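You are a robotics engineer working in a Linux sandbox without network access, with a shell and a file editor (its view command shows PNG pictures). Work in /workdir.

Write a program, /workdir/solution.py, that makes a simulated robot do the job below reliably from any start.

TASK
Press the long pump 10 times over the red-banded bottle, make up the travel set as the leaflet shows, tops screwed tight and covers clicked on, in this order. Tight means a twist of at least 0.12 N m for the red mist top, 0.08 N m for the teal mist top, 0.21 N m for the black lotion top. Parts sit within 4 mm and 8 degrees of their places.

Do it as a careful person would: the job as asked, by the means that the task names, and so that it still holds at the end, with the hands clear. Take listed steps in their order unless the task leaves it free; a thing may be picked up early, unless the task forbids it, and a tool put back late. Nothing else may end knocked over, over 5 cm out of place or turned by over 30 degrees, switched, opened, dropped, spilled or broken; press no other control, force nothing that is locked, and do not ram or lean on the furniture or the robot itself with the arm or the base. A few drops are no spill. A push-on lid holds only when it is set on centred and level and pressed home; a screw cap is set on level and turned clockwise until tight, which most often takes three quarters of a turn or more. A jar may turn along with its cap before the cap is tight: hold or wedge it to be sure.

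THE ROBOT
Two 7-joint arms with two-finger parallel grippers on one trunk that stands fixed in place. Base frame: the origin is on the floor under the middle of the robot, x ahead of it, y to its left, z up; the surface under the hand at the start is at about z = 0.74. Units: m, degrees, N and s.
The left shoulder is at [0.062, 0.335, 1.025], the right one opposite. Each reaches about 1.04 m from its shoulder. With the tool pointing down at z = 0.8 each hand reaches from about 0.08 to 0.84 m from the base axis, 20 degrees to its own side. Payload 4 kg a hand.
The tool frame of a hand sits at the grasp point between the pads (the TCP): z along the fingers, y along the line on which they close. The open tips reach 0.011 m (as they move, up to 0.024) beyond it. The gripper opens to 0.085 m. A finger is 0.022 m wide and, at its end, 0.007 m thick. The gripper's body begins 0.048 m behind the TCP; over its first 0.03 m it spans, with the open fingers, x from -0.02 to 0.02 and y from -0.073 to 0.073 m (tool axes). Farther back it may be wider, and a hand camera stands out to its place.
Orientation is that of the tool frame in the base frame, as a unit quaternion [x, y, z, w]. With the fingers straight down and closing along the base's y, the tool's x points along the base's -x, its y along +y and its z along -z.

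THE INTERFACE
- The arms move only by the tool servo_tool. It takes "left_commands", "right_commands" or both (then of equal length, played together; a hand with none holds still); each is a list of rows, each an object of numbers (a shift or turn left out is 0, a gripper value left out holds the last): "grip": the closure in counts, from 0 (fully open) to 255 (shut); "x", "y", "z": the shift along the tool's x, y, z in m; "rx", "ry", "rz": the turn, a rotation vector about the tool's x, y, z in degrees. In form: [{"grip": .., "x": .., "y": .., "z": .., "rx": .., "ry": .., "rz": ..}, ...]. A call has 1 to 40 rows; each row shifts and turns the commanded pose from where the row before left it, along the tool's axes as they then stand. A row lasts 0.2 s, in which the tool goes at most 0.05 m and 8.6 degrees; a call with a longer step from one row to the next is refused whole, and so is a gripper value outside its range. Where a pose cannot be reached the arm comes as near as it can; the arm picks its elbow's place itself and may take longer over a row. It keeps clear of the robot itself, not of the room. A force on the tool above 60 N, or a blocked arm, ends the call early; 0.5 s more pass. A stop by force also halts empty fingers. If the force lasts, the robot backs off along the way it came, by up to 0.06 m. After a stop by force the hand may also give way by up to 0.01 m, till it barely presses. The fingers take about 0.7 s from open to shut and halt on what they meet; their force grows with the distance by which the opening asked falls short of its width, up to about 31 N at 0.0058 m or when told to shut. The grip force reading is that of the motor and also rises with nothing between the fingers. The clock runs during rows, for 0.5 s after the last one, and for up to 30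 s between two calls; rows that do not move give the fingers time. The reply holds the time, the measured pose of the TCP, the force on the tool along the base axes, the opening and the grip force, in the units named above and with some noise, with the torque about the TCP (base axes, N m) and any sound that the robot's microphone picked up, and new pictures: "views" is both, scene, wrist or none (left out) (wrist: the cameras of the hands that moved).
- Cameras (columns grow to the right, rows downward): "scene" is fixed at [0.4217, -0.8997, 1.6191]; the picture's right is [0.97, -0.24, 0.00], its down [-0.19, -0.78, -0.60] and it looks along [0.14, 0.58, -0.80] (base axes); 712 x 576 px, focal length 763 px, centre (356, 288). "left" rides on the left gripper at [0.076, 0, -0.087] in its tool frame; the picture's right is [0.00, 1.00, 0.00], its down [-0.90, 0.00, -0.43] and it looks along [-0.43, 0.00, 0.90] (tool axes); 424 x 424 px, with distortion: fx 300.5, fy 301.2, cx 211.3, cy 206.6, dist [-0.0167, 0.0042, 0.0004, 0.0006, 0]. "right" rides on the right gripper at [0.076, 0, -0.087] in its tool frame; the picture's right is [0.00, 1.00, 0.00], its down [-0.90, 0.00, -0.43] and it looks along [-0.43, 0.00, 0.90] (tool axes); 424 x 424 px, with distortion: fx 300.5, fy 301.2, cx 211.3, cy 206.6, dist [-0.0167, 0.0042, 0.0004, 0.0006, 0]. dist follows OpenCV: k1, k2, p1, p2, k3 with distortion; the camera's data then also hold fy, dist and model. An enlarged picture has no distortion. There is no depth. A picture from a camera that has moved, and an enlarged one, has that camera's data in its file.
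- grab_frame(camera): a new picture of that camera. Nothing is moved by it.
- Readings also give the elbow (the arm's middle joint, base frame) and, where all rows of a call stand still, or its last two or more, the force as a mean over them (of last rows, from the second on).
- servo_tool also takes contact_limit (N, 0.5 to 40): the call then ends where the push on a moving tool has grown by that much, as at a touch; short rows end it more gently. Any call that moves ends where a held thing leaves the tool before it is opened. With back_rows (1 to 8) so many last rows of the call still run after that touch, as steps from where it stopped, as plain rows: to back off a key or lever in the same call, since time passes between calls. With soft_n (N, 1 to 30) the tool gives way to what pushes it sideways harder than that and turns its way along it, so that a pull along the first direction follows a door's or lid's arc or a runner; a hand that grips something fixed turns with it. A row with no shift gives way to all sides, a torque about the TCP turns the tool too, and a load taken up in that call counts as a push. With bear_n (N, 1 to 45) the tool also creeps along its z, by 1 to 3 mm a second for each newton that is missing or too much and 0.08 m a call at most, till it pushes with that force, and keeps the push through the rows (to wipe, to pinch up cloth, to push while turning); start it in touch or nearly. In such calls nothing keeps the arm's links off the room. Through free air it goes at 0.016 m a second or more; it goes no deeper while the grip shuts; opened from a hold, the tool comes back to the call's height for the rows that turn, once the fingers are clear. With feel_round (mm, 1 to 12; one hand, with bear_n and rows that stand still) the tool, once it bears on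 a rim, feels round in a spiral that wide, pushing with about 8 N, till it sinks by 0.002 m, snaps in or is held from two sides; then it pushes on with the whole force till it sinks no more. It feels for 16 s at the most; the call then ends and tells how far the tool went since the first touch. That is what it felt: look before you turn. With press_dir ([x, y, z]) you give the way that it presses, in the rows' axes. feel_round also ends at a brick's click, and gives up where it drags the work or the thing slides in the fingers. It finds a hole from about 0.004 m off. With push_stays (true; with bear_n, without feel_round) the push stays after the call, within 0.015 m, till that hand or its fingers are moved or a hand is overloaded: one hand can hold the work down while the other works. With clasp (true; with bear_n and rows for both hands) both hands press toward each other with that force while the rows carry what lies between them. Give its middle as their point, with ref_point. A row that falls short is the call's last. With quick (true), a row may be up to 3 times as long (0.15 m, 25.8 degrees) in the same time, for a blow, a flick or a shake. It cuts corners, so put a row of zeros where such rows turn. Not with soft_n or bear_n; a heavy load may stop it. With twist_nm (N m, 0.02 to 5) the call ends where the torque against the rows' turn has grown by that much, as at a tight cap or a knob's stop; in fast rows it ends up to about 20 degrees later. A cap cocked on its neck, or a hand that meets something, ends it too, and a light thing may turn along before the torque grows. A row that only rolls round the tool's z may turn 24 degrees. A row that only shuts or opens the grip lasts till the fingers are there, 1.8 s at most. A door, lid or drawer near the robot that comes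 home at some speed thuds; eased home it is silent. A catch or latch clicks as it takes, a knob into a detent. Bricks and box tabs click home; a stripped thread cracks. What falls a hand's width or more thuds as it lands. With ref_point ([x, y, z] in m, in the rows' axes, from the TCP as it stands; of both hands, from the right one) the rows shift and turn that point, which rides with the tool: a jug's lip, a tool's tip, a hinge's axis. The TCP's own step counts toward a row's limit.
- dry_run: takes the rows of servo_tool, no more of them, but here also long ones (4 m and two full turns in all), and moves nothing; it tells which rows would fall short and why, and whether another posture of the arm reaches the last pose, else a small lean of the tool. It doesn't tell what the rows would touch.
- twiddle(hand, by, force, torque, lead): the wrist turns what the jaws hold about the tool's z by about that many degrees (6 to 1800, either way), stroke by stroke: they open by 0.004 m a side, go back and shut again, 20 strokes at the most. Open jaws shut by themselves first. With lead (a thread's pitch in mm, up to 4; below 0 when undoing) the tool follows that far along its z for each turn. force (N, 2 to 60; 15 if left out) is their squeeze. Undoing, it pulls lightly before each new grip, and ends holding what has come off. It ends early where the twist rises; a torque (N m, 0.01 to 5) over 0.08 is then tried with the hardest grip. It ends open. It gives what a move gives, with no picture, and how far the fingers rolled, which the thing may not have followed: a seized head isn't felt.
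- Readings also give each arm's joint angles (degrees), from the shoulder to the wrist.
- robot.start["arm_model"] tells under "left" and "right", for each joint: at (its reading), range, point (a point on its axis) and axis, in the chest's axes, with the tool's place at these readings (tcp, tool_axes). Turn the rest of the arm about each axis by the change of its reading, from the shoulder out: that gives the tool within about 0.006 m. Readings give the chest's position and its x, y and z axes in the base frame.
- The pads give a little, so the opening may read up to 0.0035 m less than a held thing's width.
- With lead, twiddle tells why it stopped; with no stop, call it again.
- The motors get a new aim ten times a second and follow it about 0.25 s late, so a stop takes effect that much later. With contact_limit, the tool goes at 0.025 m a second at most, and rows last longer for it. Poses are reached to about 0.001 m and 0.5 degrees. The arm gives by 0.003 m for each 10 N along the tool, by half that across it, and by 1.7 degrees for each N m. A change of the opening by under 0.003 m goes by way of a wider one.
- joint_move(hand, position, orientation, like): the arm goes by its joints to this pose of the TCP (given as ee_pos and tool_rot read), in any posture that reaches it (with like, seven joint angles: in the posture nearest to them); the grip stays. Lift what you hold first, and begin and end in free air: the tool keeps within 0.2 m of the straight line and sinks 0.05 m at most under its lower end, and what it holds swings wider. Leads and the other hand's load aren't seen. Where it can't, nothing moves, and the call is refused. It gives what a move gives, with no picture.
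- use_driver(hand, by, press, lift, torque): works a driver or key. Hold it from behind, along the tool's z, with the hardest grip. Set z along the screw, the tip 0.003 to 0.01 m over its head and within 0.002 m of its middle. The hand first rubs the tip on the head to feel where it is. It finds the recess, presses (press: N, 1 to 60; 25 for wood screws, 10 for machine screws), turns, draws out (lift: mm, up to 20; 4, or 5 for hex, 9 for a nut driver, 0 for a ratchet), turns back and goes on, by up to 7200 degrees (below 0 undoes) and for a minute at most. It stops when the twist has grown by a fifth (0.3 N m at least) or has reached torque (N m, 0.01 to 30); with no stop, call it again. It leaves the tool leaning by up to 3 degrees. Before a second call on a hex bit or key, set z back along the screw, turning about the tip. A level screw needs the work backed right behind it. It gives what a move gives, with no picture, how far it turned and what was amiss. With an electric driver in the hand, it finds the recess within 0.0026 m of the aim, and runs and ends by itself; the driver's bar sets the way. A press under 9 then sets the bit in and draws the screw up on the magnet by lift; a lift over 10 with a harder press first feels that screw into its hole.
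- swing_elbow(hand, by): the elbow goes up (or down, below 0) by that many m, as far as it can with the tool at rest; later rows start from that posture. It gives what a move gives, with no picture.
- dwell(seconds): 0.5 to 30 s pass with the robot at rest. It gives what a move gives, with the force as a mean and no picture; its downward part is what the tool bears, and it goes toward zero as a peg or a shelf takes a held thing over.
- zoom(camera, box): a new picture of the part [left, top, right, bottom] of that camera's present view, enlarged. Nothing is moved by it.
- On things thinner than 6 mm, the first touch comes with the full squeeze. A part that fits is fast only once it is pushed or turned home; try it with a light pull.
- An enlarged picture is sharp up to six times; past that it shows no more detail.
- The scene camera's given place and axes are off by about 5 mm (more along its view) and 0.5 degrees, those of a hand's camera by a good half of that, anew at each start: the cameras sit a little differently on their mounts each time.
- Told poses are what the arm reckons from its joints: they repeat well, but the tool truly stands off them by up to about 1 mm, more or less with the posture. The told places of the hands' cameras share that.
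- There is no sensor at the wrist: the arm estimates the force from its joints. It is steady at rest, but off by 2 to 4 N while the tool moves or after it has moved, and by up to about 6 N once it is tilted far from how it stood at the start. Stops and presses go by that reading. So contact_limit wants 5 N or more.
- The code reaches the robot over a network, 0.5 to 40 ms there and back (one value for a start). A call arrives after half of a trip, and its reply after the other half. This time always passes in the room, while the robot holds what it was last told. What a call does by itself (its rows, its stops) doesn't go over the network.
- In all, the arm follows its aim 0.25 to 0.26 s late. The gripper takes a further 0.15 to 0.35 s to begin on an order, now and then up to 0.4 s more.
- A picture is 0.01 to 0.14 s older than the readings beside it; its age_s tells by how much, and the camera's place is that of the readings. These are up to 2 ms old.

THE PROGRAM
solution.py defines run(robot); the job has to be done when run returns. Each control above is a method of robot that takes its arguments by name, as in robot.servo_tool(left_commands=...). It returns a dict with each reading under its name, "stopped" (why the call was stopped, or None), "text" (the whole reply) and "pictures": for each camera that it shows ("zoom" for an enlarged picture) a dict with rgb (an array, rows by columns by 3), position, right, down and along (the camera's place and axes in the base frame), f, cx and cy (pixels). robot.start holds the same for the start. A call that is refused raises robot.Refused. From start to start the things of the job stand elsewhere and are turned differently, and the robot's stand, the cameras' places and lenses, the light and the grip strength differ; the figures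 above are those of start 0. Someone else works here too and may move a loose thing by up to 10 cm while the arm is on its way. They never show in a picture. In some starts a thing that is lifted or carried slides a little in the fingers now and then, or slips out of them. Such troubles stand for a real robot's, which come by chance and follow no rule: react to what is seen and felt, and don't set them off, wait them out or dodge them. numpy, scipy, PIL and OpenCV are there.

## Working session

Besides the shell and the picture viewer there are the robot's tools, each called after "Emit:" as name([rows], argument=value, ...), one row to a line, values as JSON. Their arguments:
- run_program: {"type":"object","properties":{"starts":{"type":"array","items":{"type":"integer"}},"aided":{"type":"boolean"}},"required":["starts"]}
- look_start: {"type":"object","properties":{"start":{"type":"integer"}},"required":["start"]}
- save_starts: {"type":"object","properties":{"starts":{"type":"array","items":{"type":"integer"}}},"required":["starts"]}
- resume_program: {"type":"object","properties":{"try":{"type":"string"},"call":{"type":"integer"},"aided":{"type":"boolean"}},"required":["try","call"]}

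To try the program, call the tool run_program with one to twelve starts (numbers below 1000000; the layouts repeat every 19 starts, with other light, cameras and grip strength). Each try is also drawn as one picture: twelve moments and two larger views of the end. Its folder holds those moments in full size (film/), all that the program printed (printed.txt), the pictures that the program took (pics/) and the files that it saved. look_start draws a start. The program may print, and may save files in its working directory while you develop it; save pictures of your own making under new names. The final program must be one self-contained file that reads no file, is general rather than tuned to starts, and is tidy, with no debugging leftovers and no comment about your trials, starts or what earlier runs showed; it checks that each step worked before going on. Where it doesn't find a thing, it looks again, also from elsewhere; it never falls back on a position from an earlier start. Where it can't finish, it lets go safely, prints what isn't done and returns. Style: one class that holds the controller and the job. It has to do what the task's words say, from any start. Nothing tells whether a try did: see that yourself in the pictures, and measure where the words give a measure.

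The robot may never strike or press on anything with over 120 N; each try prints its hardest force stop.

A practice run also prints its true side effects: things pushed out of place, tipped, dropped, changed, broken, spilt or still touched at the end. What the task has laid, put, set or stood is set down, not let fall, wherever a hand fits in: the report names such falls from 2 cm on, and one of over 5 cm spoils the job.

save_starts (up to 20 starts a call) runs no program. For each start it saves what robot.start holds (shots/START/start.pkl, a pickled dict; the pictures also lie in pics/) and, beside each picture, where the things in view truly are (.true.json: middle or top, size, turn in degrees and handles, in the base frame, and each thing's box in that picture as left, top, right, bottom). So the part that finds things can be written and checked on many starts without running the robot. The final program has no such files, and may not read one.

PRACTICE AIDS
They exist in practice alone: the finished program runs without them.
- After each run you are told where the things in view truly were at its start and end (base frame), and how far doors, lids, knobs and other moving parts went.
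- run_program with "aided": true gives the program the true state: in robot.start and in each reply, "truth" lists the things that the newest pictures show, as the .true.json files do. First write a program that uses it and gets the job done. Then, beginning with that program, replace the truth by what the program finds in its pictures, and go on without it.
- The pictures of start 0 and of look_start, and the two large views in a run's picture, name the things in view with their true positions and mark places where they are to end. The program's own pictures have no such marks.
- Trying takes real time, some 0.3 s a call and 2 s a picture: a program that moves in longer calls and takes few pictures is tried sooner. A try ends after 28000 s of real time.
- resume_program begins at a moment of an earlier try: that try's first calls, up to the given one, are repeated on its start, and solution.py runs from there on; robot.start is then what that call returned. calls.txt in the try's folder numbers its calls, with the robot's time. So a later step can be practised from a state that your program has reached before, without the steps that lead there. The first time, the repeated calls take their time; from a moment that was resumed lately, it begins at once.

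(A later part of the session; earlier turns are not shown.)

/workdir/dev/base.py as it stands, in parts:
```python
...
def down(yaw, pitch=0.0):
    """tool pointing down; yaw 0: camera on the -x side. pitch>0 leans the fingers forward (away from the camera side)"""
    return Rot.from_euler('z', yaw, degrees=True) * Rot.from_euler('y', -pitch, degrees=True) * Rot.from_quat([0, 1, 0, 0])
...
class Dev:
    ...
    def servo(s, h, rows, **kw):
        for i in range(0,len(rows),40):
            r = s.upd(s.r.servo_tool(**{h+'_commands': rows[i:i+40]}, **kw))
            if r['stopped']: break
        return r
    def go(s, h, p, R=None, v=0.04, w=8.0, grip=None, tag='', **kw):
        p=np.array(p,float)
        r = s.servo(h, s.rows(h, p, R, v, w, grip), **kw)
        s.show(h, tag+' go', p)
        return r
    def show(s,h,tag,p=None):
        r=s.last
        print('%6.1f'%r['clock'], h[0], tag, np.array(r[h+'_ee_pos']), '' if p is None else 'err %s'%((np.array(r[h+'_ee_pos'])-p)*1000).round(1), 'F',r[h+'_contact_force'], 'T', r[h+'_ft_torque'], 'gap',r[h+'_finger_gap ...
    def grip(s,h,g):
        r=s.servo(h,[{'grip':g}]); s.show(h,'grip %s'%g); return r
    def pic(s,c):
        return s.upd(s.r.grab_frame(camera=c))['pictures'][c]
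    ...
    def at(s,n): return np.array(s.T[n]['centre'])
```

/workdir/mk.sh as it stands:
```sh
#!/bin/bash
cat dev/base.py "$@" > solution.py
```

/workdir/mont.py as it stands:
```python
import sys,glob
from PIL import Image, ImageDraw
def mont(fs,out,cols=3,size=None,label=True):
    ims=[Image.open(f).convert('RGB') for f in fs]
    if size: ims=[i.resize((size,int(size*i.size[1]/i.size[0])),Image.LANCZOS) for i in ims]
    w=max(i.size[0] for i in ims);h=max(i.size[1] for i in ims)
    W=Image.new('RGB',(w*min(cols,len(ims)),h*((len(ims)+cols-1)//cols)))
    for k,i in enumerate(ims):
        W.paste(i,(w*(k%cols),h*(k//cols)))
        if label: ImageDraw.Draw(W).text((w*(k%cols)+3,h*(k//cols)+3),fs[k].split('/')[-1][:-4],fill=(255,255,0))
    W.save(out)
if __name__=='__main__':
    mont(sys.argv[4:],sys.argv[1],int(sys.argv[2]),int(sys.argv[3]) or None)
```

View /workdir/v/a.png

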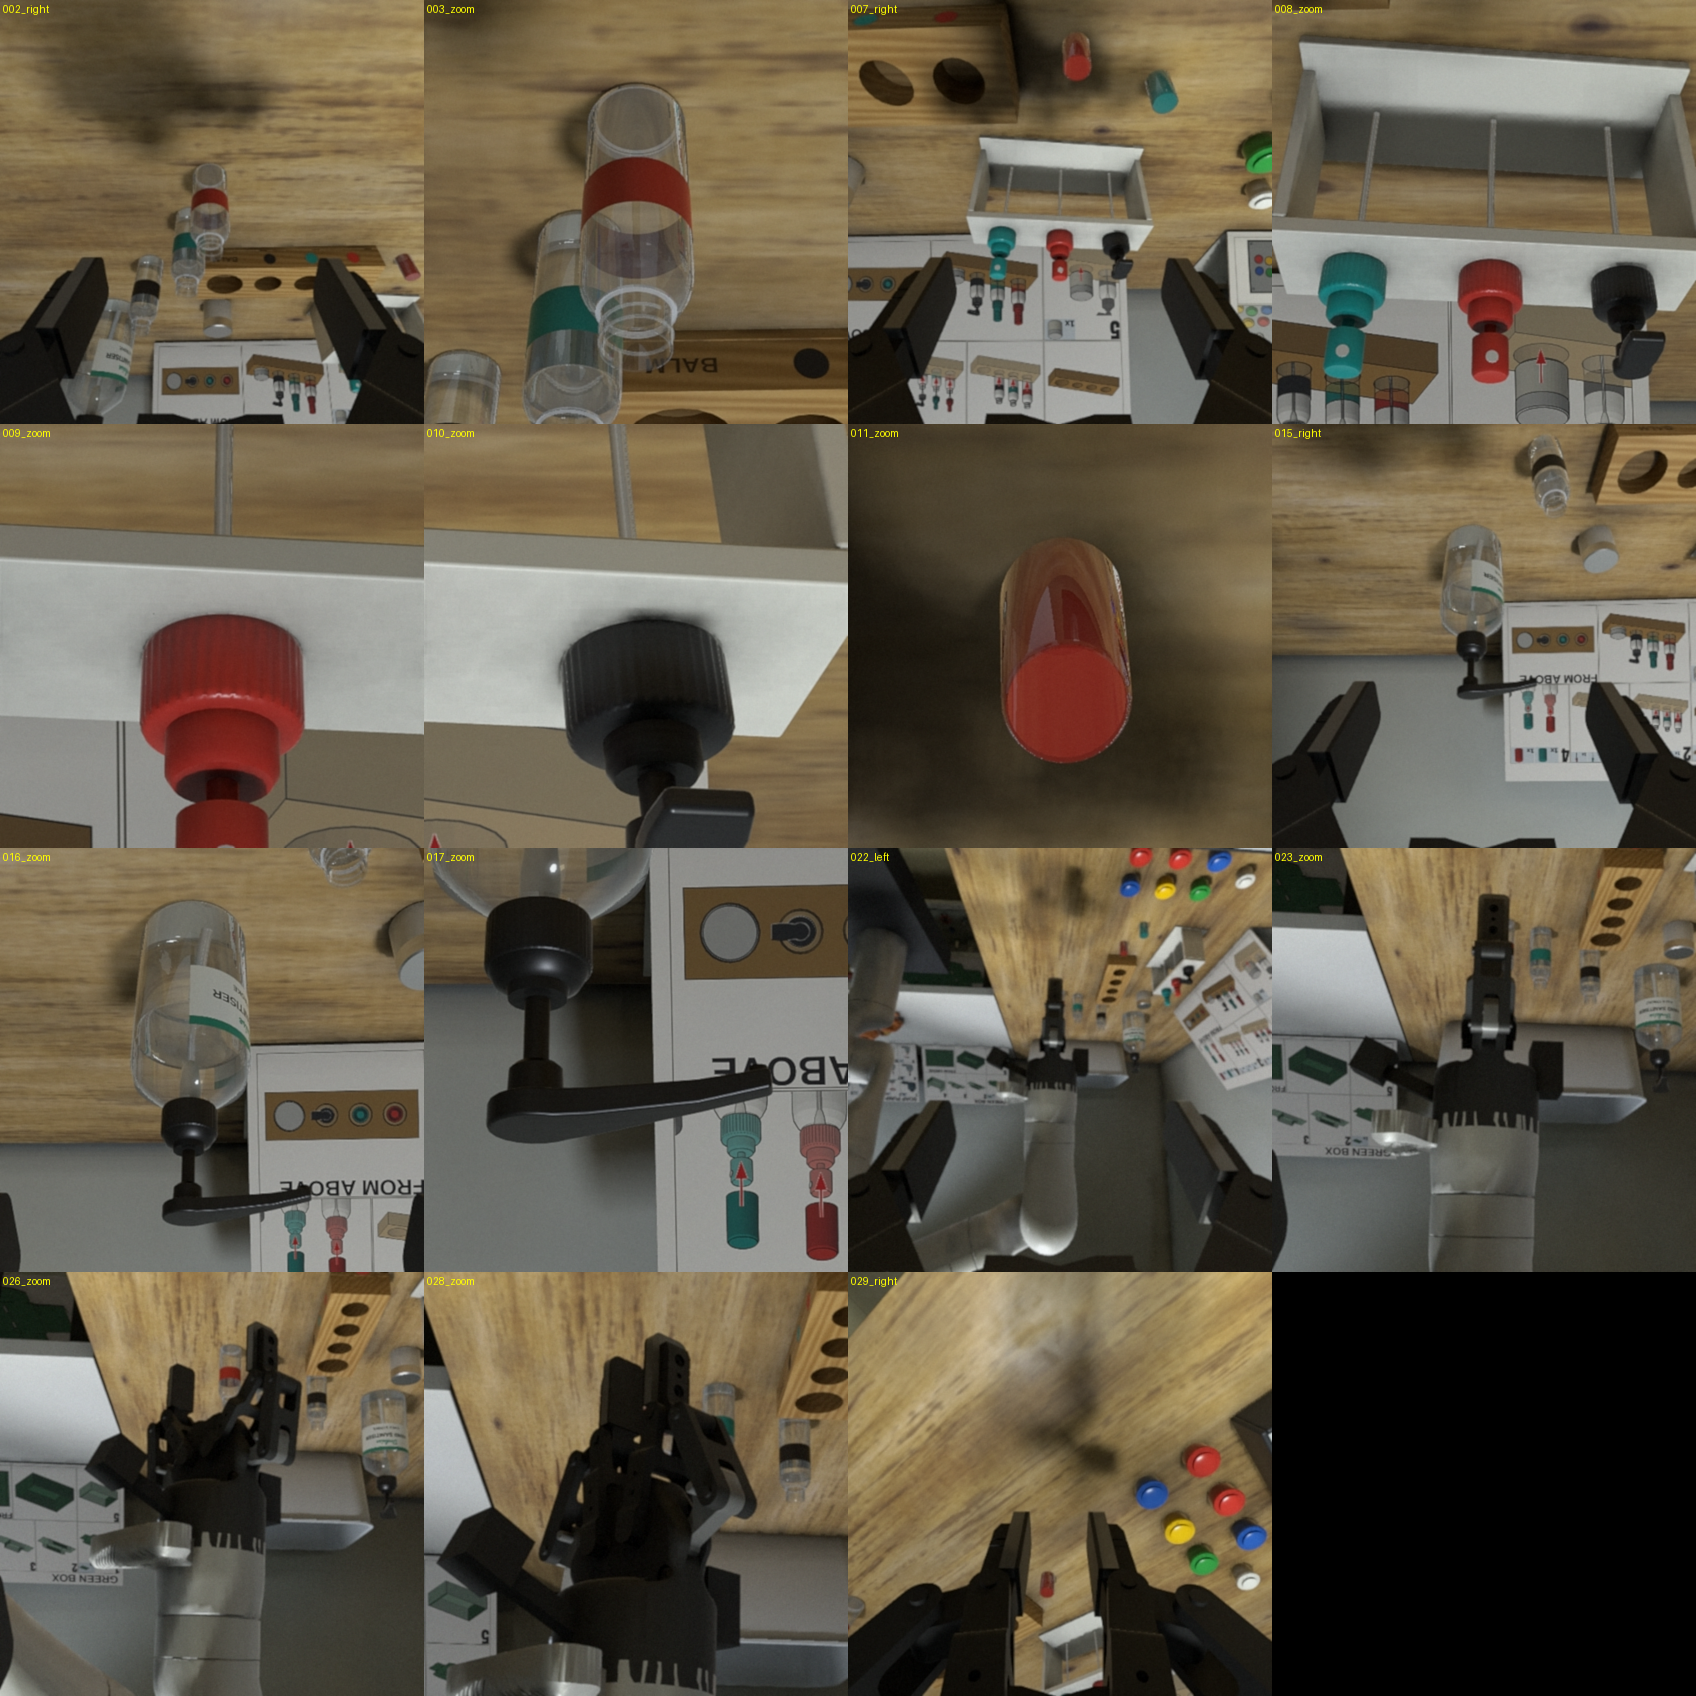

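```bash
cd /workdir; cat > dev/e2.py <<'E'
def hole(d,i):
    c=d.T['bamboo caddy']; a=np.radians(c['yaw']); return np.array(c['centre'][:2])+[-0.075,-0.027,0.021,0.073][i]*np.array([np.cos(a),np.sin(a)])
def tr(d,*ns):
    d.pic('scene')
    for n in ns: print('   ',d.T.get(n))
def run(robot):
    d=Dev(robot); h='right'
    B=d.at('red-banded bottle'); yaw=83
    d.go(h,[B[0],B[1],0.95],down(yaw),grip=90)
    d.go(h,[B[0],B[1],0.812],down(yaw),v=0.03)
    d.grip(h,255); d.pic(h)
    H=hole(d,0)
    d.go(h,[B[0],B[1],0.86],down(yaw))
    d.go(h,[H[0],H[1],0.86],down(yaw))
    d.go(h,[H[0],H[1],0.85],down(yaw)); d.pic(h)
    r=d.go(h,[H[0],H[1],0.81],down(yaw),v=0.004,contact_limit=6)
    r=d.servo(h,[{}]*5,bear_n=10,feel_round=3); d.show(h,'feel'); print(r['text'].split('\n')[-3:])
    d.grip(h,120)
    d.go(h,[H[0],H[1],0.95],down(yaw))
    tr(d,'red-banded bottle','bamboo caddy')
    P=d.at('red mist top'); yaw=180
    d.go(h,[0.6,-0.25,0.97],down(90))
    yaw=60
    d.go(h,[P[0],P[1],0.95],down(yaw),grip=140)
    d.go(h,[P[0],P[1],0.843],down(yaw),v=0.02); d.pic(h)
    d.grip(h,255); d.pic(h)
    d.go(h,[P[0],P[1],0.945],down(yaw),v=0.02); d.pic(h)
    B=d.at('red-banded bottle')
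    d.go(h,[B[0],B[1],0.945],down(170))
    yaw=310
    d.go(h,[B[0],B[1],0.945],down(yaw)); d.pic(h)
    d.go(h,[B[0],B[1],0.88],down(yaw),v=0.005,contact_limit=6); d.pic(h)
    d.go(h,[B[0],B[1],0.84],down(yaw),v=0.003,contact_limit=6); d.pic(h)
    tr(d,'red-banded bottle','bamboo caddy','red mist top')
    for i in range(10):
        r=d.servo(h,[{'rz':10}]*3+[{}]*2,bear_n=8); d.show(h,'turn %d'%i); print([l for l in r['text'].split('\n') if not l.startswith(('left','right','chest','clock'))])
        if i%2: tr(d,'red-banded bottle','red mist top')
E
./mk.sh dev/e2.py
```

```text
(no output)
```

Emit:
run_program(starts=[3], aided=true)

```text
start 3: the program ran to its end; ended at 70 s after 44 calls; force stops 0; side effects: set red/cap is still touched; picture: runs/005_start3/film.png
truly, at the start (base frame, m): long pump middle [0.791, -0.545, 0.94], slid to -0.0 (shut 0.0, open 0.02); red-banded bottle middle [0.478, -0.535, 0.785], turned -136.0 degrees; bamboo caddy middle [0.612, -0.342, 0.755], turned -97.0 degrees; teal-banded bottle middle [0.464, -0.384, 0.785], turned 33.0 degrees; black-banded bottle middle [0.66, -0.548, 0.785], turned 119.0 degrees; balm jar middle [0.574, -0.562, 0.762], turned -30.0 degrees; red mist top middle [0.724, -0.175, 0.794], turned 179.0 degrees; red cover middle [0.604, -0.172, 0.754], turned -1.0 degrees; teal mist top middle [0.723, -0.223, 0.794], turned 179.0 degrees; teal cover middle [0.626, -0.108, 0.754], turned -1.0 degrees; black lotion top middle [0.725, -0.127, 0.793], turned 179.0 degrees; black lotion pump middle [0.72, -0.127, 0.851], slid to -0.0 (shut 0.0, open 0.006); blue arcade button middle [0.57, -0.025, 0.754], turned 0.0 degrees; red arcade button middle [0.57, 0.035, 0.754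], turned 0.0 degrees; red mist button middle [0.724, -0.175, 0.851], slid to -0.0 (shut 0.0, open 0.005); yellow arcade button middle [0.63, -0.025, 0.754], turned 0.0 degrees
truly, at the end (base frame, m): long pump middle [0.791, -0.545, 0.94], slid to -0.0 (shut 0.0, open 0.02); red-banded bottle middle [0.624, -0.27, 0.791], turned 169.0 degrees; bamboo caddy middle [0.613, -0.343, 0.755], turned -98.0 degrees; teal-banded bottle middle [0.464, -0.384, 0.785], turned 33.0 degrees; black-banded bottle middle [0.66, -0.548, 0.785], turned 119.0 degrees; balm jar middle [0.574, -0.562, 0.762], turned -30.0 degrees; red mist top middle [0.624, -0.27, 0.803], turned 128.0 degrees; red cover middle [0.604, -0.172, 0.754], turned -1.0 degrees; teal mist top middle [0.723, -0.223, 0.794], turned 179.0 degrees; teal cover middle [0.626, -0.108, 0.754], turned -1.0 degrees; black lotion top middle [0.725, -0.127, 0.793], turned 179.0 degrees; red mist button middle [0.624, -0.271, 0.861], slid to -0.0 (shut 0.0, open 0.005); drying stand middle [0.724, -0.175, 0.78], turned -91.0 degrees; black lotion pump middle [0.72, -0.127, 0.851], slid to -0.0 (shut 0.0, open 0.006); yellow arcade button middle [0.63, -0.025, 0.754], turned 0.0 degrees; travel set leaflet middle [0.896, -0.237, 0.873], turned -85.0 degrees
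truly, parts that move: long pump slides from 0 (shut) to 20 (open) mm: -0 at the start, -0 to -0 on the way, -0 at the end; black lotion pump slides from 0 (shut) to 6 (open) mm: -0 at the start, -0 to -0 on the way, -0 at the end; red mist button slides from 0 (shut) to 5 (open) mm: -0 at the start, -0 to -0 on the way, -0 at the end; teal mist button slides from 0 (shut) to 5 (open) mm: -0 at the start, -0 to -0 on the way, -0 at the end
-149.0, 'tilt': 1, 'foot_top_z': [0.745, 0.837]}
    {'name': 'red mist top', 'centre': [0.624, -0.271, 0.81], 'size': [0.023, 0.023, 0.094], 'yaw': 8.0, 'tilt': 1, 'foot_top_z': [0.763, 0.857]}
  57.8 r turn 2 [ 0.6242 -0.2688  0.8613]  F [-1.7, 0.7, 6.5] T [0.07, 0.14, -0.06] gap 0.0228 38.9 j [-20, 57, -57, 74, 47, 73, 3] 
[]
  59.5 r turn 3 [ 0.6244 -0.2686  0.8613]  F [-1.6, 0.2, 8.7] T [0.21, -0.18, -0.07] gap 0.0228 39.0 j [-17, 54, -49, 74, 41, 69, -24] 
[]
    {'name': 'red-banded bottle', 'centre': [0.625, -0.268, 0.792], 'size': [0.031, 0.031, 0.091], 'yaw': -165.0, 'tilt': 3, 'foot_top_z': [0.745, 0.838]}
    {'name': 'red mist top', 'centre': [0.625, -0.27, 0.81], 'size': [0.023, 0.023, 0.094], 'yaw': -52.0, 'tilt': 1, 'foot_top_z': [0.763, 0.857]}
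  61.2 r turn 4 [ 0.6248 -0.2692  0.8608]  F [-0.6, 0.3, 6.1] T [0.06, -0.13, -0.17] gap 0.0228 38.8 j [-14, 51, -42, 74, 35, 66, -50] 
[]
  62.9 r turn 5 [ 0.6253 -0.27    0.8608]  F [-1.3, 0.0, 6.7] T [-0.14, -0.08, -0.04] gap 0.0228 39.1 j [-11, 49, -33, 74, 28, 64, -76] 
[]
    {'name': 'red-banded bottle', 'centre': [0.625, -0.27, 0.792], 'size': [0.031, 0.031, 0.091], 'yaw': 179.0, 'tilt': 4, 'foot_top_z': [0.745, 0.839]}
    {'name': 'red mist top', 'centre': [0.626, -0.271, 0.81], 'size': [0.023, 0.023, 0.094], 'yaw': -112.0, 'tilt': 1, 'foot_top_z': [0.763, 0.857]}
  64.6 r turn 6 [ 0.6236 -0.2701  0.8545]  F [-1.7, 0.1, 2.2] T [-0.05, 0.08, -0.1] gap 0.0228 39.1 j [-7, 48, -25, 75, 21, 62, -101] 
[]
  66.3 r turn 7 [ 0.6234 -0.2699  0.854 ]  F [-3.0, 0.2, 9.3] T [-0.15, 0.14, -0.01] gap 0.0228 39.0 j [-3, 46, -17, 75, 14, 61, -126] 
[]
    {'name': 'red-banded bottle', 'centre': [0.624, -0.27, 0.791], 'size': [0.031, 0.031, 0.091], 'yaw': 172.0, 'tilt': 0, 'foot_top_z': [0.746, 0.837]}
    {'name': 'red mist top', 'centre': [0.624, -0.27, 0.803], 'size': [0.023, 0.023, 0.094], 'yaw': -171.0, 'tilt': 0, 'foot_top_z': [0.757, 0.85]}
  68.0 r turn 8 [ 0.623  -0.2695  0.8536]  F [-2.8, 0.3, 8.7] T [0.1, 0.25, -0.03] gap 0.0228 38.8 j [2, 45, -8, 76, 6, 60, -151] 
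[]
  69.7 r turn 9 [ 0.6231 -0.2694  0.8534]  F [-4.1, 1.1, 6.8] T [0.03, 0.05, -0.06] gap 0.0228 38.7 j [6, 45, 1, 76, -1, 59, -176] 
[]
    {'name': 'red-banded bottle', 'centre': [0.624, -0.27, 0.791], 'size': [0.031, 0.031, 0.091], 'yaw': 169.0, 'tilt': 0, 'foot_top_z': [0.746, 0.837]}
    {'name': 'red mist top', 'centre': [0.624, -0.27, 0.803], 'size': [0.023, 0.023, 0.094], 'yaw': 128.0, 'tilt': 0, 'foot_top_z': [0.756, 0.85]}
```

```bash
cd /workdir; head -40 runs/005_start3/printed.txt | cut -c1-300; cd runs/005_start3/pics; python3 /workdir/mont.py /workdir/v/a.png 4 424 $(ls *.png | grep -v ^000 | grep -v scene)
```

```text
   2.7 r  go [ 0.478  -0.5347  0.9496] err [ 0.   0.3 -0.4] F [-0.9, -0.2, 0.1] T [-0.02, -0.1, -0.06] gap 0.0553 0.0 j [-56, 35, -49, 89, 28, 69, -95] 
   4.2 r  go [ 0.4779 -0.5348  0.8126] err [-0.1  0.2  0.6] F [-0.9, -1.4, -0.5] T [0.18, 0.01, -0.1] gap 0.0553 0.1 j [-52, 45, -41, 100, 38, 49, -103] 
   5.8 r grip 255 [ 0.4782 -0.5351  0.8128]  F [-1.9, 0.4, -1.0] T [-0.08, -0.23, -0.12] gap 0.0304 39.1 j [-52, 45, -41, 100, 37, 49, -103] 
   6.9 r  go [ 0.4779 -0.5351  0.8602] err [-0.1 -0.1  0.2] F [-1.3, -0.3, -1.1] T [-0.03, 0.1, -0.18] gap 0.0304 38.8 j [-53, 41, -43, 97, 33, 55, -99] 
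   9.0 r  go [ 0.6223 -0.2674  0.8581] err [ 1.2  0.2 -1.9] F [0.0, -0.1, -0.4] T [-0.02, -0.03, -0.1] gap 0.0304 38.8 j [-14, 51, -40, 75, 33, 66, -126] 
   9.7 r  go [ 0.6212 -0.2676  0.8507] err [ 0.1 -0.   0.7] F [-0.1, -0.3, -0.7] T [-0.02, 0.17, 0.01] gap 0.0304 38.8 j [-14, 51, -39, 76, 33, 65, -126] 
  12.5 r  go [ 0.6213 -0.2675  0.8188] err [0.2 0.1 8.8] F [0.0, 0.2, 0.5] T [-0.03, 0.16, 0.02] gap 0.0304 38.3 j [-13, 53, -37, 77, 34, 61, -127] stopped in row 11 (right hand): the force on the tool changed by as much as was asked; the commanded pose now lies on the row's line, as far along as th
  29.6 r feel [ 0.6228 -0.2696  0.8184]  F [-2.1, 3.8, 8.3] T [0.26, 0.07, -0.06] gap 0.0304 38.9 j [-12, 52, -34, 77, 30, 59, -125] 
['the right tool went since the first touch: [0.0017, -0.0022, -0.0001]', 'chest position: [-0.0002, 0.0004, 1.0248]', 'chest axes: [[1.0, 0.0, 0.0002], [0.0, 1.0, -0.0002], [-0.0002, 0.0002, 1.0]]']
  31.1 r grip 120 [ 0.6227 -0.2698  0.8185]  F [-0.3, -0.7, 0.1] T [0.04, 0.14, -0.1] gap 0.0452 0.1 j [-12, 52, -34, 77, 30, 59, -125] 
  32.6 r  go [ 0.6213 -0.2702  0.9462] err [ 0.2 -2.6 -3.8] F [-0.4, 0.0, 0.8] T [-0.06, 0.0, -0.17] gap 0.0452 0.1 j [-11, 44, -37, 67, 26, 77, -120] 
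    {'name': 'red-banded bottle', 'centre': [0.623, -0.27, 0.791], 'size': [0.031, 0.031, 0.091], 'yaw': -138.0, 'tilt': 0, 'foot_top_z': [0.746, 0.837]}
    {'name': 'bamboo caddy', 'centre': [0.612, -0.342, 0.755], 'size': [0.215, 0.068, 0.03], 'yaw': -98.0, 'tilt': 0, 'foot_top_z': [0.74, 0.77]}
  33.3 r  go [ 0.5994 -0.2502  0.9695] err [-0.6 -0.2 -0.5] F [-1.2, 0.1, -1.1] T [0.01, -0.17, -0.05] gap 0.0452 0.0 j [-11, 41, -39, 70, 25, 77, -116] 
  34.8 r  go [ 0.7242 -0.1751  0.95  ] err [ 0.2 -0.1  0. ] F [-0.1, 0.8, -0.2] T [-0.33, -0.09, -0.17] gap 0.0384 0.0 j [9, 63, -28, 22, 25, 98, -139] 
  36.5 r  go [ 0.724  -0.1751  0.8433] err [ 0.  -0.1  0.3] F [-1.3, -0.2, -0.1] T [-0.03, -0.03, 0.02] gap 0.0384 0.0 j [6, 65, -27, 38, 24, 80, -142] 
  37.8 r grip 255 [ 0.7241 -0.1751  0.8439]  F [-2.1, -1.1, 1.9] T [0.16, -0.25, -0.04] gap 0.0228 39.0 j [6, 65, -27, 38, 24, 80, -142] 
  39.5 r  go [ 0.7244 -0.1752  0.9437] err [ 0.4 -0.2 -1.3] F [-0.8, -1.5, -0.2] T [0.25, -0.06, -0.11] gap 0.0228 38.2 j [8, 63, -27, 24, 24, 96, -139] 
  42.9 r  go [ 0.6228 -0.2702  0.9462] err [-0.2 -0.2  1.2] F [-0.4, -1.2, -0.6] T [0.24, 0.11, -0.07] gap 0.0228 38.3 j [-17, 49, -53, 67, 38, 81, -40] 
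  47.0 r  go [ 0.6231 -0.2704  0.9439] err [ 0.1 -0.4 -1.1] F [-0.5, -1.1, 0.1] T [0.23, -0.08, -0.05] gap 0.0228 39.3 j [-23, 60, -78, 67, 58, 91, 88] 
  50.2 r  go [ 0.6231 -0.2701  0.8797] err [ 0.1 -0.1 -0.3] F [-1.9, -0.6, -0.2] T [0.07, -0.15, 0.1] gap 0.0228 38.7 j [-24, 65, -76, 73, 62, 85, 86] 
  52.7 r  go [ 0.6236 -0.2699  0.8611] err [ 0.6  0.1 21.1] F [-1.1, 0.6, 1.7] T [-0.02, 0.0, -0.06] gap 0.0228 38.6 j [-24, 66, -75, 74, 63, 84, 85] stopped in row 10 (right hand): the force on the tool changed by as much as was asked; the commanded pose now lies on the row's line, as far along as 
    {'name': 'red-banded bottle', 'centre': [0.623, -0.269, 0.791], 'size': [0.031, 0.031, 0.091], 'yaw': -138.0, 'tilt': 0, 'foot_top_z': [0.746, 0.837]}
    {'name': 'bamboo caddy', 'centre': [0.612, -0.342, 0.755], 'size': [0.215, 0.068, 0.03], 'yaw': -98.0, 'tilt': 0, 'foot_top_z': [0.74, 0.77]}
    {'name': 'red mist top', 'centre': [0.624, -0.271, 0.81], 'size': [0.023, 0.023, 0.094], 'yaw': 68.0, 'tilt': 0, 'foot_top_z': [0.764, 0.857]}
  54.4 r turn 0 [ 0.6241 -0.2695  0.8608]  F [-0.9, -0.5, 8.3] T [0.11, 0.16, -0.08] gap 0.0228 38.7 j [-23, 63, -70, 74, 58, 80, 57] 
[]
  56.1 r turn 1 [ 0.6238 -0.2691  0.8608]  F [-1.6, 0.5, 8.4] T [0.12, 0.11, -0.02] gap 0.0228 38.4 j [-22, 60, -63, 74, 53, 76, 29] 
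[]
    {'name': 'red-banded bottle', 'centre': [0.624, -0.268, 0.791], 'size': [0.031, 0.031, 0.091], 'yaw': -149.0, 'tilt': 1, 'foot_top_z': [0.745, 0.837]}
    {'name': 'red mist top', 'centre': [0.624, -0.271, 0.81], 'size': [0.023, 0.023, 0.094], 'yaw': 8.0, 'tilt': 1, 'foot_top_z': [0.763, 0.857]}
  57.8 r turn 2 [ 0.6242 -0.2688  0.8613]  F [-1.7, 0.7, 6.5] T [0.07, 0.14, -0.06] gap 0.0228 38.9 j [-20, 57, -57, 74, 47, 73, 3] 
[]
  59.5 r turn 3 [ 0.6244 -0.2686  0.8613]  F [-1.6, 0.2, 8.7] T [0.21, -0.18, -0.07] gap 0.0228 39.0 j [-17, 54, -49, 74, 41, 69, -24] 
[]
    {'name': 'red-banded bottle', 'centre': [0.625, -0.268, 0.792], 'size': [0.031, 0.031, 0.091], 'yaw': -165.0, 'tilt': 3, 'foot_top_z': [0.745, 0.838]}
    {'name': 'red mist top', 'centre': [0.625, -0.27, 0.81], 'size': [0.023, 0.023, 0.094], 'yaw': -52.0, 'tilt': 1, 'foot_top_z': [0.763, 0.857]}
  61.2 r turn 4 [ 0.6248 -0.2692  0.8608]  F [-0.6, 0.3, 6.1] T [0.06, -0.13, -0.17] gap 0.0228 38.8 j [-14, 51, -42, 74, 35, 66, -50] 
[]
  62.9 r turn 5 [ 0.6253 -0.27    0.8608]  F [-1.3, 0.0, 6.7] T [-0.14, -0.08, -0.04] gap 0.0228 39.1 j [-11, 49, -33, 74, 28, 64, -76] 
```

View /workdir/v/a.png

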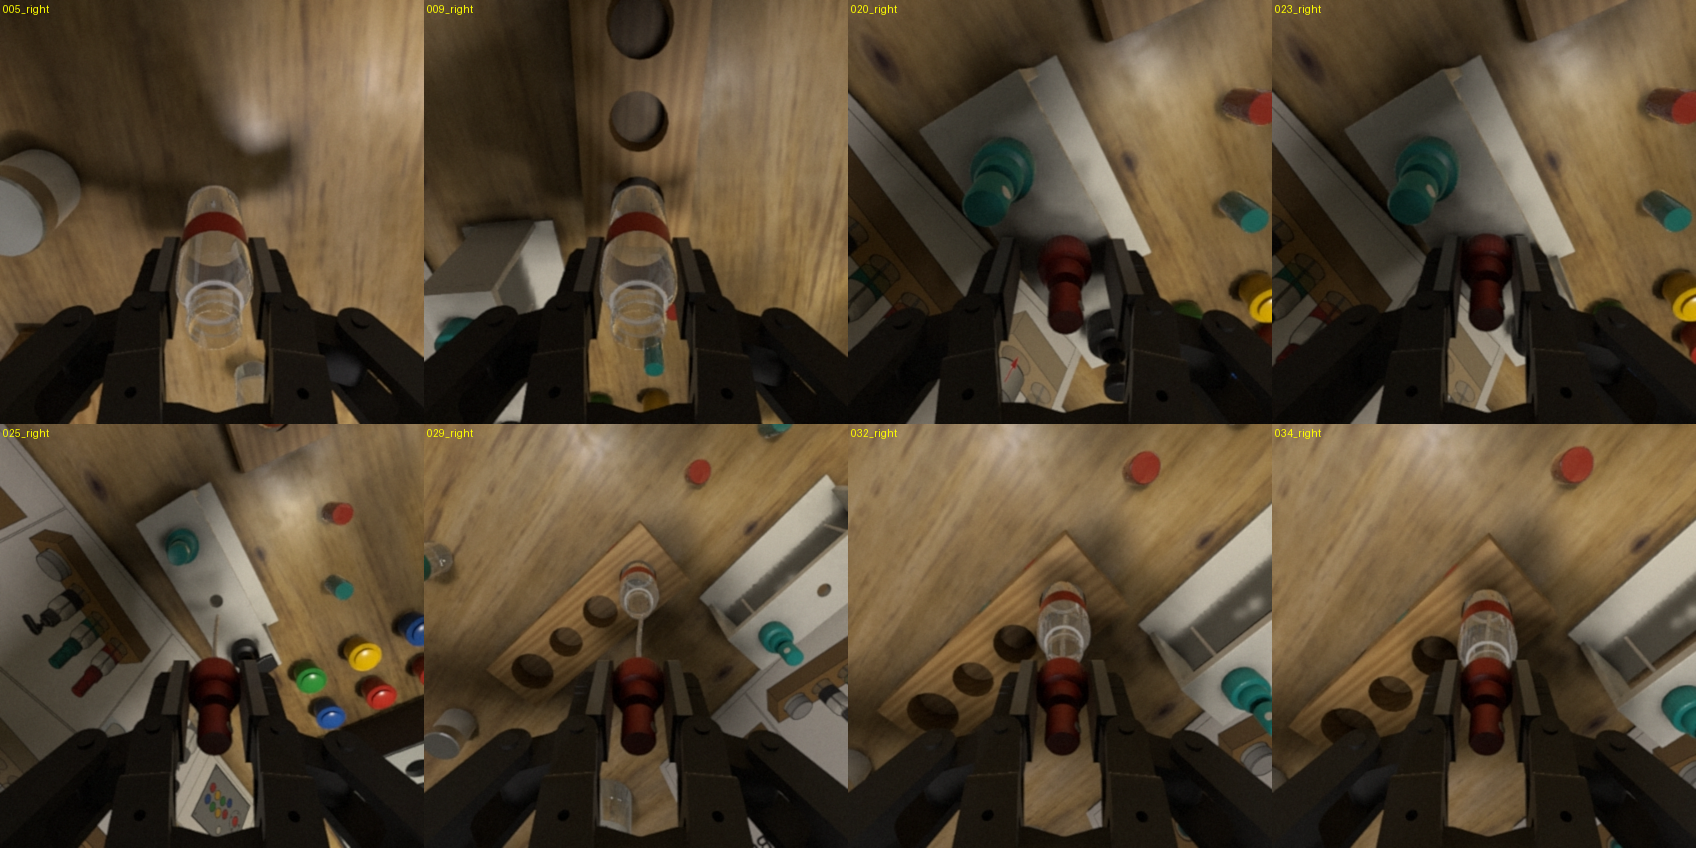

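```bash
cd /workdir; cat > dev/e3.py <<'E'
def extra(r): return [l for l in r['text'].split('\n') if not l.startswith(('left_','right_','chest','clock','right joints'))]
def st(d,*ns):
    return ' | '.join('%s %s yaw %s tilt %s z %s'%(n[:8],d.T[n]['centre'],d.T[n]['yaw'],d.T[n]['tilt'],d.T[n]['foot_top_z']) for n in ns if n in d.T)
def run(robot):
    d=Dev(robot); h='right'
    N=['red-banded bottle','red mist top']
    def back():
        d.grip(h,150); d.servo(h,[{'rz':-20}]*14); d.grip(h,255); print(st(d,*N))
    d.pic('scene'); back()
    for i in range(12):
        r=d.servo(h,[{'rz':10}]*2+[{}]*2,bear_n=8); d.show(h,'turn %d'%i); print('      ',extra(r),st(d,*N))
    back()
    for i in range(12):
        r=d.servo(h,[{'rz':5}]*2+[{}]*2,bear_n=[15,15,15,15,25,25,25,25,35,35,35,35][i]); d.show(h,'turn %d'%i); print('      ',extra(r),st(d,*N))
E
./mk.sh dev/e3.py
```

```text
(no output)
```

Emit:
resume_program(try="005_start3", call=44, aided=true)

```text
start 3: the program ran to its end; ended at 118 s after 31 calls; force stops 0; side effects: set red is still touched; set red/cap is still touched; picture: runs/006_start3/film.png
truly, at the start (base frame, m): long pump middle [0.791, -0.545, 0.94], slid to -0.0 (shut 0.0, open 0.02); red-banded bottle middle [0.478, -0.535, 0.785], turned -136.0 degrees; bamboo caddy middle [0.612, -0.342, 0.755], turned -97.0 degrees; teal-banded bottle middle [0.464, -0.384, 0.785], turned 33.0 degrees; black-banded bottle middle [0.66, -0.548, 0.785], turned 119.0 degrees; balm jar middle [0.574, -0.562, 0.762], turned -30.0 degrees; red mist top middle [0.724, -0.175, 0.794], turned 179.0 degrees; red cover middle [0.604, -0.172, 0.754], turned -1.0 degrees; teal mist top middle [0.723, -0.223, 0.794], turned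 179.0 degrees; teal cover middle [0.626, -0.108, 0.754], turned -1.0 degrees; black lotion top middle [0.725, -0.127, 0.793], turned 179.0 degrees; black lotion pump middle [0.72, -0.127, 0.851], slid to -0.0 (shut 0.0, open 0.006); blue arcade button middle [0.57, -0.025, 0.754], turned 0.0 degrees; red arcade button middle [0.57, 0.035, 0.754], turned 0.0 degrees; red mist button middle [0.724, -0.175, 0.851], slid to -0.0 (shut 0.0, open 0.005); yellow arcade button middle [0.63, -0.025, 0.754], turned 0.0 degrees
truly, at the end (base frame, m): long pump middle [0.791, -0.545, 0.94], slid to -0.0 (shut 0.0, open 0.02); red-banded bottle middle [0.627, -0.269, 0.791], turned 34.0 degrees; bamboo caddy middle [0.614, -0.344, 0.755], turned -98.0 degrees; teal-banded bottle middle [0.464, -0.384, 0.785], turned 33.0 degrees; black-banded bottle middle [0.66, -0.548, 0.785], turned 119.0 degrees; balm jar middle [0.574, -0.562, 0.762], turned -30.0 degrees; red mist top middle [0.627, -0.269, 0.801], turned 129.0 degrees; red cover middle [0.604, -0.172, 0.754], turned -1.0 degrees; teal mist top middle [0.723, -0.223, 0.794], turned 179.0 degrees; teal cover middle [0.626, -0.108, 0.754], turned -1.0 degrees; black lotion top middle [0.725, -0.127, 0.793], turned 179.0 degrees; red mist button middle [0.628, -0.269, 0.859], slid to -0.0 (shut 0.0, open 0.005); drying stand middle [0.724, -0.175, 0.78], turned -91.0 degrees; black lotion pump middle [0.72, -0.127, 0.851], slid to -0.0 (shut 0.0, open 0.006); yellow arcade button middle [0.63, -0.025, 0.754], turned 0.0 degrees; travel set leaflet middle [0.896, -0.237, 0.873], turned -85.0 degrees
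truly, parts that move: long pump slides from 0 (shut) to 20 (open) mm: -0 at the start, -0 to -0 on the way, -0 at the end; black lotion pump slides from 0 (shut) to 6 (open) mm: -0 at the start, -0 to -0 on the way, -0 at the end; red mist button slides from 0 (shut) to 5 (open) mm: -0 at the start, -0 to -0 on the way, -0 at the end; teal mist button slides from 0 (shut) to 5 (open) mm: -0 at the start, -0 to -0 on the way, -0 at the end
8 r turn 3 [ 0.6247 -0.2682  0.8431]  F [-2.4, 2.1, 12.2] T [-0.02, 0.06, -0.04] gap 0.0228 39.0 j [-21, 60, -60, 75, 52, 73, 70] 
       [] red-band [0.625, -0.269, 0.791] yaw 111.0 tilt 1 z [0.746, 0.837] | red mist [0.625, -0.269, 0.801] yaw -151.0 tilt 1 z [0.754, 0.848]
 109.2 r turn 4 [ 0.625  -0.2678  0.843 ]  F [-4.1, -1.3, 25.5] T [0.3, 0.33, 0.0] gap 0.0228 38.5 j [-20, 59, -58, 75, 50, 72, 61] 
       [] red-band [0.625, -0.269, 0.791] yaw 101.0 tilt 0 z [0.746, 0.837] | red mist [0.625, -0.269, 0.801] yaw -162.0 tilt 0 z [0.754, 0.848]
 110.5 r turn 5 [ 0.625  -0.2681  0.843 ]  F [-4.6, 1.4, 25.2] T [-0.16, 0.17, -0.03] gap 0.0228 38.9 j [-19, 58, -56, 75, 48, 70, 52] 
       [] red-band [0.626, -0.269, 0.791] yaw 92.0 tilt 1 z [0.746, 0.837] | red mist [0.626, -0.269, 0.801] yaw -171.0 tilt 1 z [0.754, 0.848]
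 111.8 r turn 6 [ 0.625  -0.2681  0.843 ]  F [-4.2, 0.5, 25.8] T [0.08, 0.45, -0.18] gap 0.0228 38.6 j [-18, 57, -53, 75, 46, 70, 43] 
       [] red-band [0.625, -0.269, 0.791] yaw 81.0 tilt 1 z [0.746, 0.837] | red mist [0.626, -0.269, 0.801] yaw 179.0 tilt 1 z [0.754, 0.848]
 113.1 r turn 7 [ 0.6252 -0.2679  0.8429]  F [-3.3, 0.9, 25.9] T [0.1, 0.37, -0.03] gap 0.0228 38.7 j [-18, 56, -51, 75, 44, 68, 34] 
       [] red-band [0.626, -0.269, 0.791] yaw 71.0 tilt 1 z [0.746, 0.837] | red mist [0.626, -0.269, 0.801] yaw 169.0 tilt 1 z [0.754, 0.848]
 114.4 r turn 8 [ 0.6261 -0.2676  0.8427]  F [-6.9, 0.5, 34.0] T [-0.01, 0.4, -0.03] gap 0.0228 39.0 j [-17, 56, -49, 75, 42, 67, 26] 
       [] red-band [0.626, -0.269, 0.791] yaw 62.0 tilt 0 z [0.746, 0.837] | red mist [0.626, -0.269, 0.801] yaw 159.0 tilt 0 z [0.754, 0.848]
 115.7 r turn 9 [ 0.6261 -0.2672  0.8426]  F [-5.9, 1.2, 35.0] T [0.08, 0.52, 0.03] gap 0.0228 38.4 j [-16, 54, -46, 75, 40, 66, 17] 
       [] red-band [0.626, -0.269, 0.791] yaw 53.0 tilt 0 z [0.746, 0.837] | red mist [0.626, -0.269, 0.801] yaw 149.0 tilt 0 z [0.754, 0.848]
 117.0 r turn 10 [ 0.6266 -0.2672  0.8426]  F [-4.5, 1.0, 35.2] T [0.07, 0.62, -0.14] gap 0.0228 39.0 j [-15, 54, -44, 75, 38, 65, 8] 
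       [] red-band [0.627, -0.269, 0.791] yaw 44.0 tilt 0 z [0.746, 0.837] | red mist [0.627, -0.269, 0.801] yaw 139.0 tilt 0 z [0.754, 0.848]
 118.3 r turn 11 [ 0.627  -0.2675  0.8426]  F [-6.2, 1.1, 34.7] T [-0.11, 0.2, -0.06] gap 0.0228 38.7 j [-14, 53, -41, 75, 36, 64, 0] 
       [] red-band [0.627, -0.269, 0.791] yaw 34.0 tilt 1 z [0.745, 0.837] | red mist [0.627, -0.269, 0.801] yaw 129.0 tilt 0 z [0.754, 0.848]
```

```bash
cd /workdir; cat $(ls -d runs/* | tail -1)/printed.txt | cut -c1-260
```

```text
  71.7 r grip 150 [ 0.6229 -0.2697  0.8534]  F [-1.6, 0.4, -1.5] T [-0.02, -0.21, -0.06] gap 0.0355 0.1 j [6, 45, 1, 76, -1, 59, -176] 
  77.7 r grip 255 [ 0.6238 -0.2702  0.849 ]  F [-0.4, -0.7, 0.3] T [0.04, 0.06, -0.01] gap 0.0224 39.0 j [-23, 63, -67, 75, 58, 77, 67] 
red-band [0.624, -0.27, 0.792] yaw 169.0 tilt 0 z [0.746, 0.837] | red mist [0.624, -0.27, 0.803] yaw 128.0 tilt 0 z [0.757, 0.85]
  79.1 r turn 0 [ 0.6241 -0.2694  0.8482]  F [-2.0, 0.1, 6.2] T [-0.2, 0.17, -0.06] gap 0.0224 38.1 j [-21, 61, -63, 74, 54, 76, 49] 
       [] red-band [0.624, -0.27, 0.791] yaw 164.0 tilt 0 z [0.746, 0.837] | red mist [0.624, -0.27, 0.803] yaw 108.0 tilt 0 z [0.756, 0.85]
  80.6 r turn 1 [ 0.6236 -0.2696  0.848 ]  F [-1.0, 0.4, 8.1] T [0.04, 0.39, -0.04] gap 0.0224 38.9 j [-20, 59, -59, 75, 50, 73, 31] 
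       [] red-band [0.624, -0.27, 0.791] yaw 162.0 tilt 0 z [0.746, 0.837] | red mist [0.624, -0.27, 0.803] yaw 88.0 tilt 0 z [0.756, 0.85]
  82.0 r turn 2 [ 0.6234 -0.2696  0.8477]  F [-3.1, 0.6, 7.3] T [0.03, 0.03, -0.07] gap 0.0224 39.4 j [-19, 57, -54, 75, 46, 71, 13] 
       [] red-band [0.624, -0.27, 0.791] yaw 160.0 tilt 0 z [0.746, 0.837] | red mist [0.624, -0.27, 0.803] yaw 68.0 tilt 0 z [0.756, 0.849]
  83.4 r turn 3 [ 0.6236 -0.269   0.8477]  F [-2.5, 1.2, 8.5] T [-0.09, 0.46, -0.06] gap 0.0224 39.1 j [-17, 55, -49, 75, 42, 69, -4] 
       [] red-band [0.625, -0.27, 0.791] yaw 159.0 tilt 0 z [0.746, 0.837] | red mist [0.625, -0.27, 0.802] yaw 48.0 tilt 0 z [0.756, 0.849]
  84.8 r turn 4 [ 0.6233 -0.2689  0.8475]  F [-2.7, 0.7, 8.2] T [-0.13, 0.17, -0.08] gap 0.0224 39.2 j [-16, 53, -44, 75, 38, 66, -22] 
       [] red-band [0.625, -0.27, 0.791] yaw 158.0 tilt 0 z [0.746, 0.837] | red mist [0.625, -0.27, 0.802] yaw 28.0 tilt 0 z [0.755, 0.849]
  86.3 r turn 5 [ 0.6235 -0.2687  0.8473]  F [-4.0, 1.7, 7.9] T [0.0, 0.17, -0.15] gap 0.0224 39.1 j [-14, 52, -39, 75, 33, 65, -39] 
       [] red-band [0.625, -0.27, 0.791] yaw 157.0 tilt 0 z [0.746, 0.837] | red mist [0.625, -0.27, 0.802] yaw 8.0 tilt 0 z [0.755, 0.849]
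  87.7 r turn 6 [ 0.6236 -0.269   0.8471]  F [-3.0, 1.7, 7.1] T [-0.03, 0.18, -0.09] gap 0.0224 38.6 j [-11, 50, -34, 75, 29, 63, -56] 
       [] red-band [0.625, -0.27, 0.791] yaw 156.0 tilt 0 z [0.746, 0.837] | red mist [0.625, -0.27, 0.802] yaw -12.0 tilt 0 z [0.755, 0.849]
  89.1 r turn 7 [ 0.6238 -0.2688  0.8469]  F [-2.4, 0.5, 5.3] T [0.03, 0.19, 0.02] gap 0.0224 39.0 j [-9, 49, -28, 75, 24, 62, -73] 
       [] red-band [0.625, -0.271, 0.791] yaw 155.0 tilt 0 z [0.746, 0.837] | red mist [0.625, -0.271, 0.802] yaw -32.0 tilt 0 z [0.755, 0.849]
  90.6 r turn 8 [ 0.6241 -0.269   0.8467]  F [-1.9, 1.7, 7.1] T [-0.11, 0.21, -0.06] gap 0.0224 38.9 j [-6, 48, -23, 76, 19, 60, -90] 
       [] red-band [0.625, -0.271, 0.791] yaw 154.0 tilt 0 z [0.746, 0.837] | red mist [0.625, -0.271, 0.802] yaw -52.0 tilt 0 z [0.755, 0.848]
  92.0 r turn 9 [ 0.6243 -0.2686  0.8464]  F [-1.8, 2.5, 7.8] T [-0.22, -0.05, -0.03] gap 0.0224 38.5 j [-3, 47, -17, 75, 14, 60, -106] 
       [] red-band [0.625, -0.271, 0.791] yaw 153.0 tilt 0 z [0.746, 0.837] | red mist [0.625, -0.271, 0.801] yaw -72.0 tilt 0 z [0.755, 0.848]
  93.4 r turn 10 [ 0.6243 -0.2685  0.8462]  F [-1.4, 0.0, 8.7] T [0.19, 0.13, -0.1] gap 0.0224 38.6 j [0, 46, -11, 76, 10, 59, -123] 
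       [] red-band [0.625, -0.271, 0.791] yaw 152.0 tilt 0 z [0.746, 0.837] | red mist [0.625, -0.271, 0.801] yaw -92.0 tilt 0 z [0.754, 0.848]
  94.8 r turn 11 [ 0.6247 -0.2689  0.846 ]  F [-0.9, 1.2, 7.0] T [-0.14, 0.27, -0.12] gap 0.0224 39.1 j [3, 46, -6, 76, 5, 58, -140] 
       [] red-band [0.625, -0.271, 0.791] yaw 151.0 tilt 0 z [0.746, 0.837] | red mist [0.625, -0.271, 0.801] yaw -112.0 tilt 0 z [0.754, 0.848]
  96.4 r grip 150 [ 0.6247 -0.2689  0.8463]  F [-0.1, 0.1, -0.5] T [-0.15, 0.11, -0.11] gap 0.0352 0.0 j [3, 46, -6, 76, 5, 58, -140] 
 102.6 r grip 255 [ 0.624  -0.2698  0.8431]  F [0.3, -0.8, 2.9] T [0.23, 0.16, -0.13] gap 0.0228 38.6 j [-23, 64, -68, 75, 59, 77, 106] 
red-band [0.625, -0.271, 0.791] yaw 151.0 tilt 0 z [0.746, 0.837] | red mist [0.625, -0.271, 0.801] yaw -112.0 tilt 0 z [0.754, 0.848]
 103.9 r turn 0 [ 0.6247 -0.2688  0.8428]  F [-2.4, -0.4, 16.7] T [0.07, 0.21, -0.11] gap 0.0228 38.5 j [-22, 63, -66, 75, 57, 76, 97] 
       [] red-band [0.625, -0.27, 0.791] yaw 141.0 tilt 0 z [0.746, 0.837] | red mist [0.625, -0.27, 0.801] yaw -122.0 tilt 0 z [0.754, 0.848]
 105.2 r turn 1 [ 0.6245 -0.2682  0.843 ]  F [-1.3, 1.3, 14.2] T [-0.07, 0.19, -0.11] gap 0.0228 39.0 j [-22, 62, -64, 75, 55, 75, 88] 
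       [] red-band [0.625, -0.269, 0.791] yaw 131.0 tilt 0 z [0.746, 0.837] | red mist [0.625, -0.27, 0.801] yaw -132.0 tilt 0 z [0.754, 0.848]
 106.5 r turn 2 [ 0.6249 -0.268   0.843 ]  F [-3.1, 0.1, 16.2] T [0.18, 0.07, -0.04] gap 0.0228 39.0 j [-21, 61, -62, 75, 54, 74, 79] 
       [] red-band [0.625, -0.269, 0.791] yaw 121.0 tilt 1 z [0.746, 0.837] | red mist [0.625, -0.269, 0.801] yaw -142.0 tilt 1 z [0.754, 0.848]
 107.8 r turn 3 [ 0.6247 -0.2682  0.8431]  F [-2.4, 2.1, 12.2] T [-0.02, 0.06, -0.04] gap 0.0228 39.0 j [-21, 60, -60, 75, 52, 73, 70] 
       [] red-band [0.625, -0.269, 0.791] yaw 111.0 tilt 1 z [0.746, 0.837] | red mist [0.625, -0.269, 0.801] yaw -151.0 tilt 1 z [0.754, 0.848]
 109.2 r turn 4 [ 0.625  -0.2678  0.843 ]  F [-4.1, -1.3, 25.5] T [0.3, 0.33, 0.0] gap 0.0228 38.5 j [-20, 59, -58, 75, 50, 72, 61] 
       [] red-band [0.625, -0.269, 0.791] yaw 101.0 tilt 0 z [0.746, 0.837] | red mist [0.625, -0.269, 0.801] yaw -162.0 tilt 0 z [0.754, 0.848]
 110.5 r turn 5 [ 0.625  -0.2681  0.843 ]  F [-4.6, 1.4, 25.2] T [-0.16, 0.17, -0.03] gap 0.0228 38.9 j [-19, 58, -56, 75, 48, 70, 52] 
       [] red-band [0.626, -0.269, 0.791] yaw 92.0 tilt 1 z [0.746, 0.837] | red mist [0.626, -0.269, 0.801] yaw -171.0 tilt 1 z [0.754, 0.848]
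 111.8 r turn 6 [ 0.625  -0.2681  0.843 ]  F [-4.2, 0.5, 25.8] T [0.08, 0.45, -0.18] gap 0.0228 38.6 j [-18, 57, -53, 75, 46, 70, 43] 
       [] red-band [0.625, -0.269, 0.791] yaw 81.0 tilt 1 z [0.746, 0.837] | red mist [0.626, -0.269, 0.801] yaw 179.0 tilt 1 z [0.754, 0.848]
 113.1 r turn 7 [ 0.6252 -0.2679  0.8429]  F [-3.3, 0.9, 25.9] T [0.1, 0.37, -0.03] gap 0.0228 38.7 j [-18, 56, -51, 75, 44, 68, 34] 
       [] red-band [0.626, -0.269, 0.791] yaw 71.0 tilt 1 z [0.746, 0.837] | red mist [0.626, -0.269, 0.801] yaw 169.0 tilt 1 z [0.754, 0.848]
 114.4 r turn 8 [ 0.6261 -0.2676  0.8427]  F [-6.9, 0.5, 34.0] T [-0.01, 0.4, -0.03] gap 0.0228 39.0 j [-17, 56, -49, 75, 42, 67, 26] 
       [] red-band [0.626, -0.269, 0.791] yaw 62.0 tilt 0 z [0.746, 0.837] | red mist [0.626, -0.269, 0.801] yaw 159.0 tilt 0 z [0.754, 0.848]
 115.7 r turn 9 [ 0.6261 -0.2672  0.8426]  F [-5.9, 1.2, 35.0] T [0.08, 0.52, 0.03] gap 0.0228 38.4 j [-16, 54, -46, 75, 40, 66, 17] 
       [] red-band [0.626, -0.269, 0.791] yaw 53.0 tilt 0 z [0.746, 0.837] | red mist [0.626, -0.269, 0.801] yaw 149.0 tilt 0 z [0.754, 0.848]
 117.0 r turn 10 [ 0.6266 -0.2672  0.8426]  F [-4.5, 1.0, 35.2] T [0.07, 0.62, -0.14] gap 0.0228 39.0 j [-15, 54, -44, 75, 38, 65, 8] 
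       [] red-band [0.627, -0.269, 0.791] yaw 44.0 tilt 0 z [0.746, 0.837] | red mist [0.627, -0.269, 0.801] yaw 139.0 tilt 0 z [0.754, 0.848]
 118.3 r turn 11 [ 0.627  -0.2675  0.8426]  F [-6.2, 1.1, 34.7] T [-0.11, 0.2, -0.06] gap 0.0228 38.7 j [-14, 53, -41, 75, 36, 64, 0] 
       [] red-band [0.627, -0.269, 0.791] yaw 34.0 tilt 1 z [0.745, 0.837] | red mist [0.627, -0.269, 0.801] yaw 129.0 tilt 0 z [0.754, 0.848]
```

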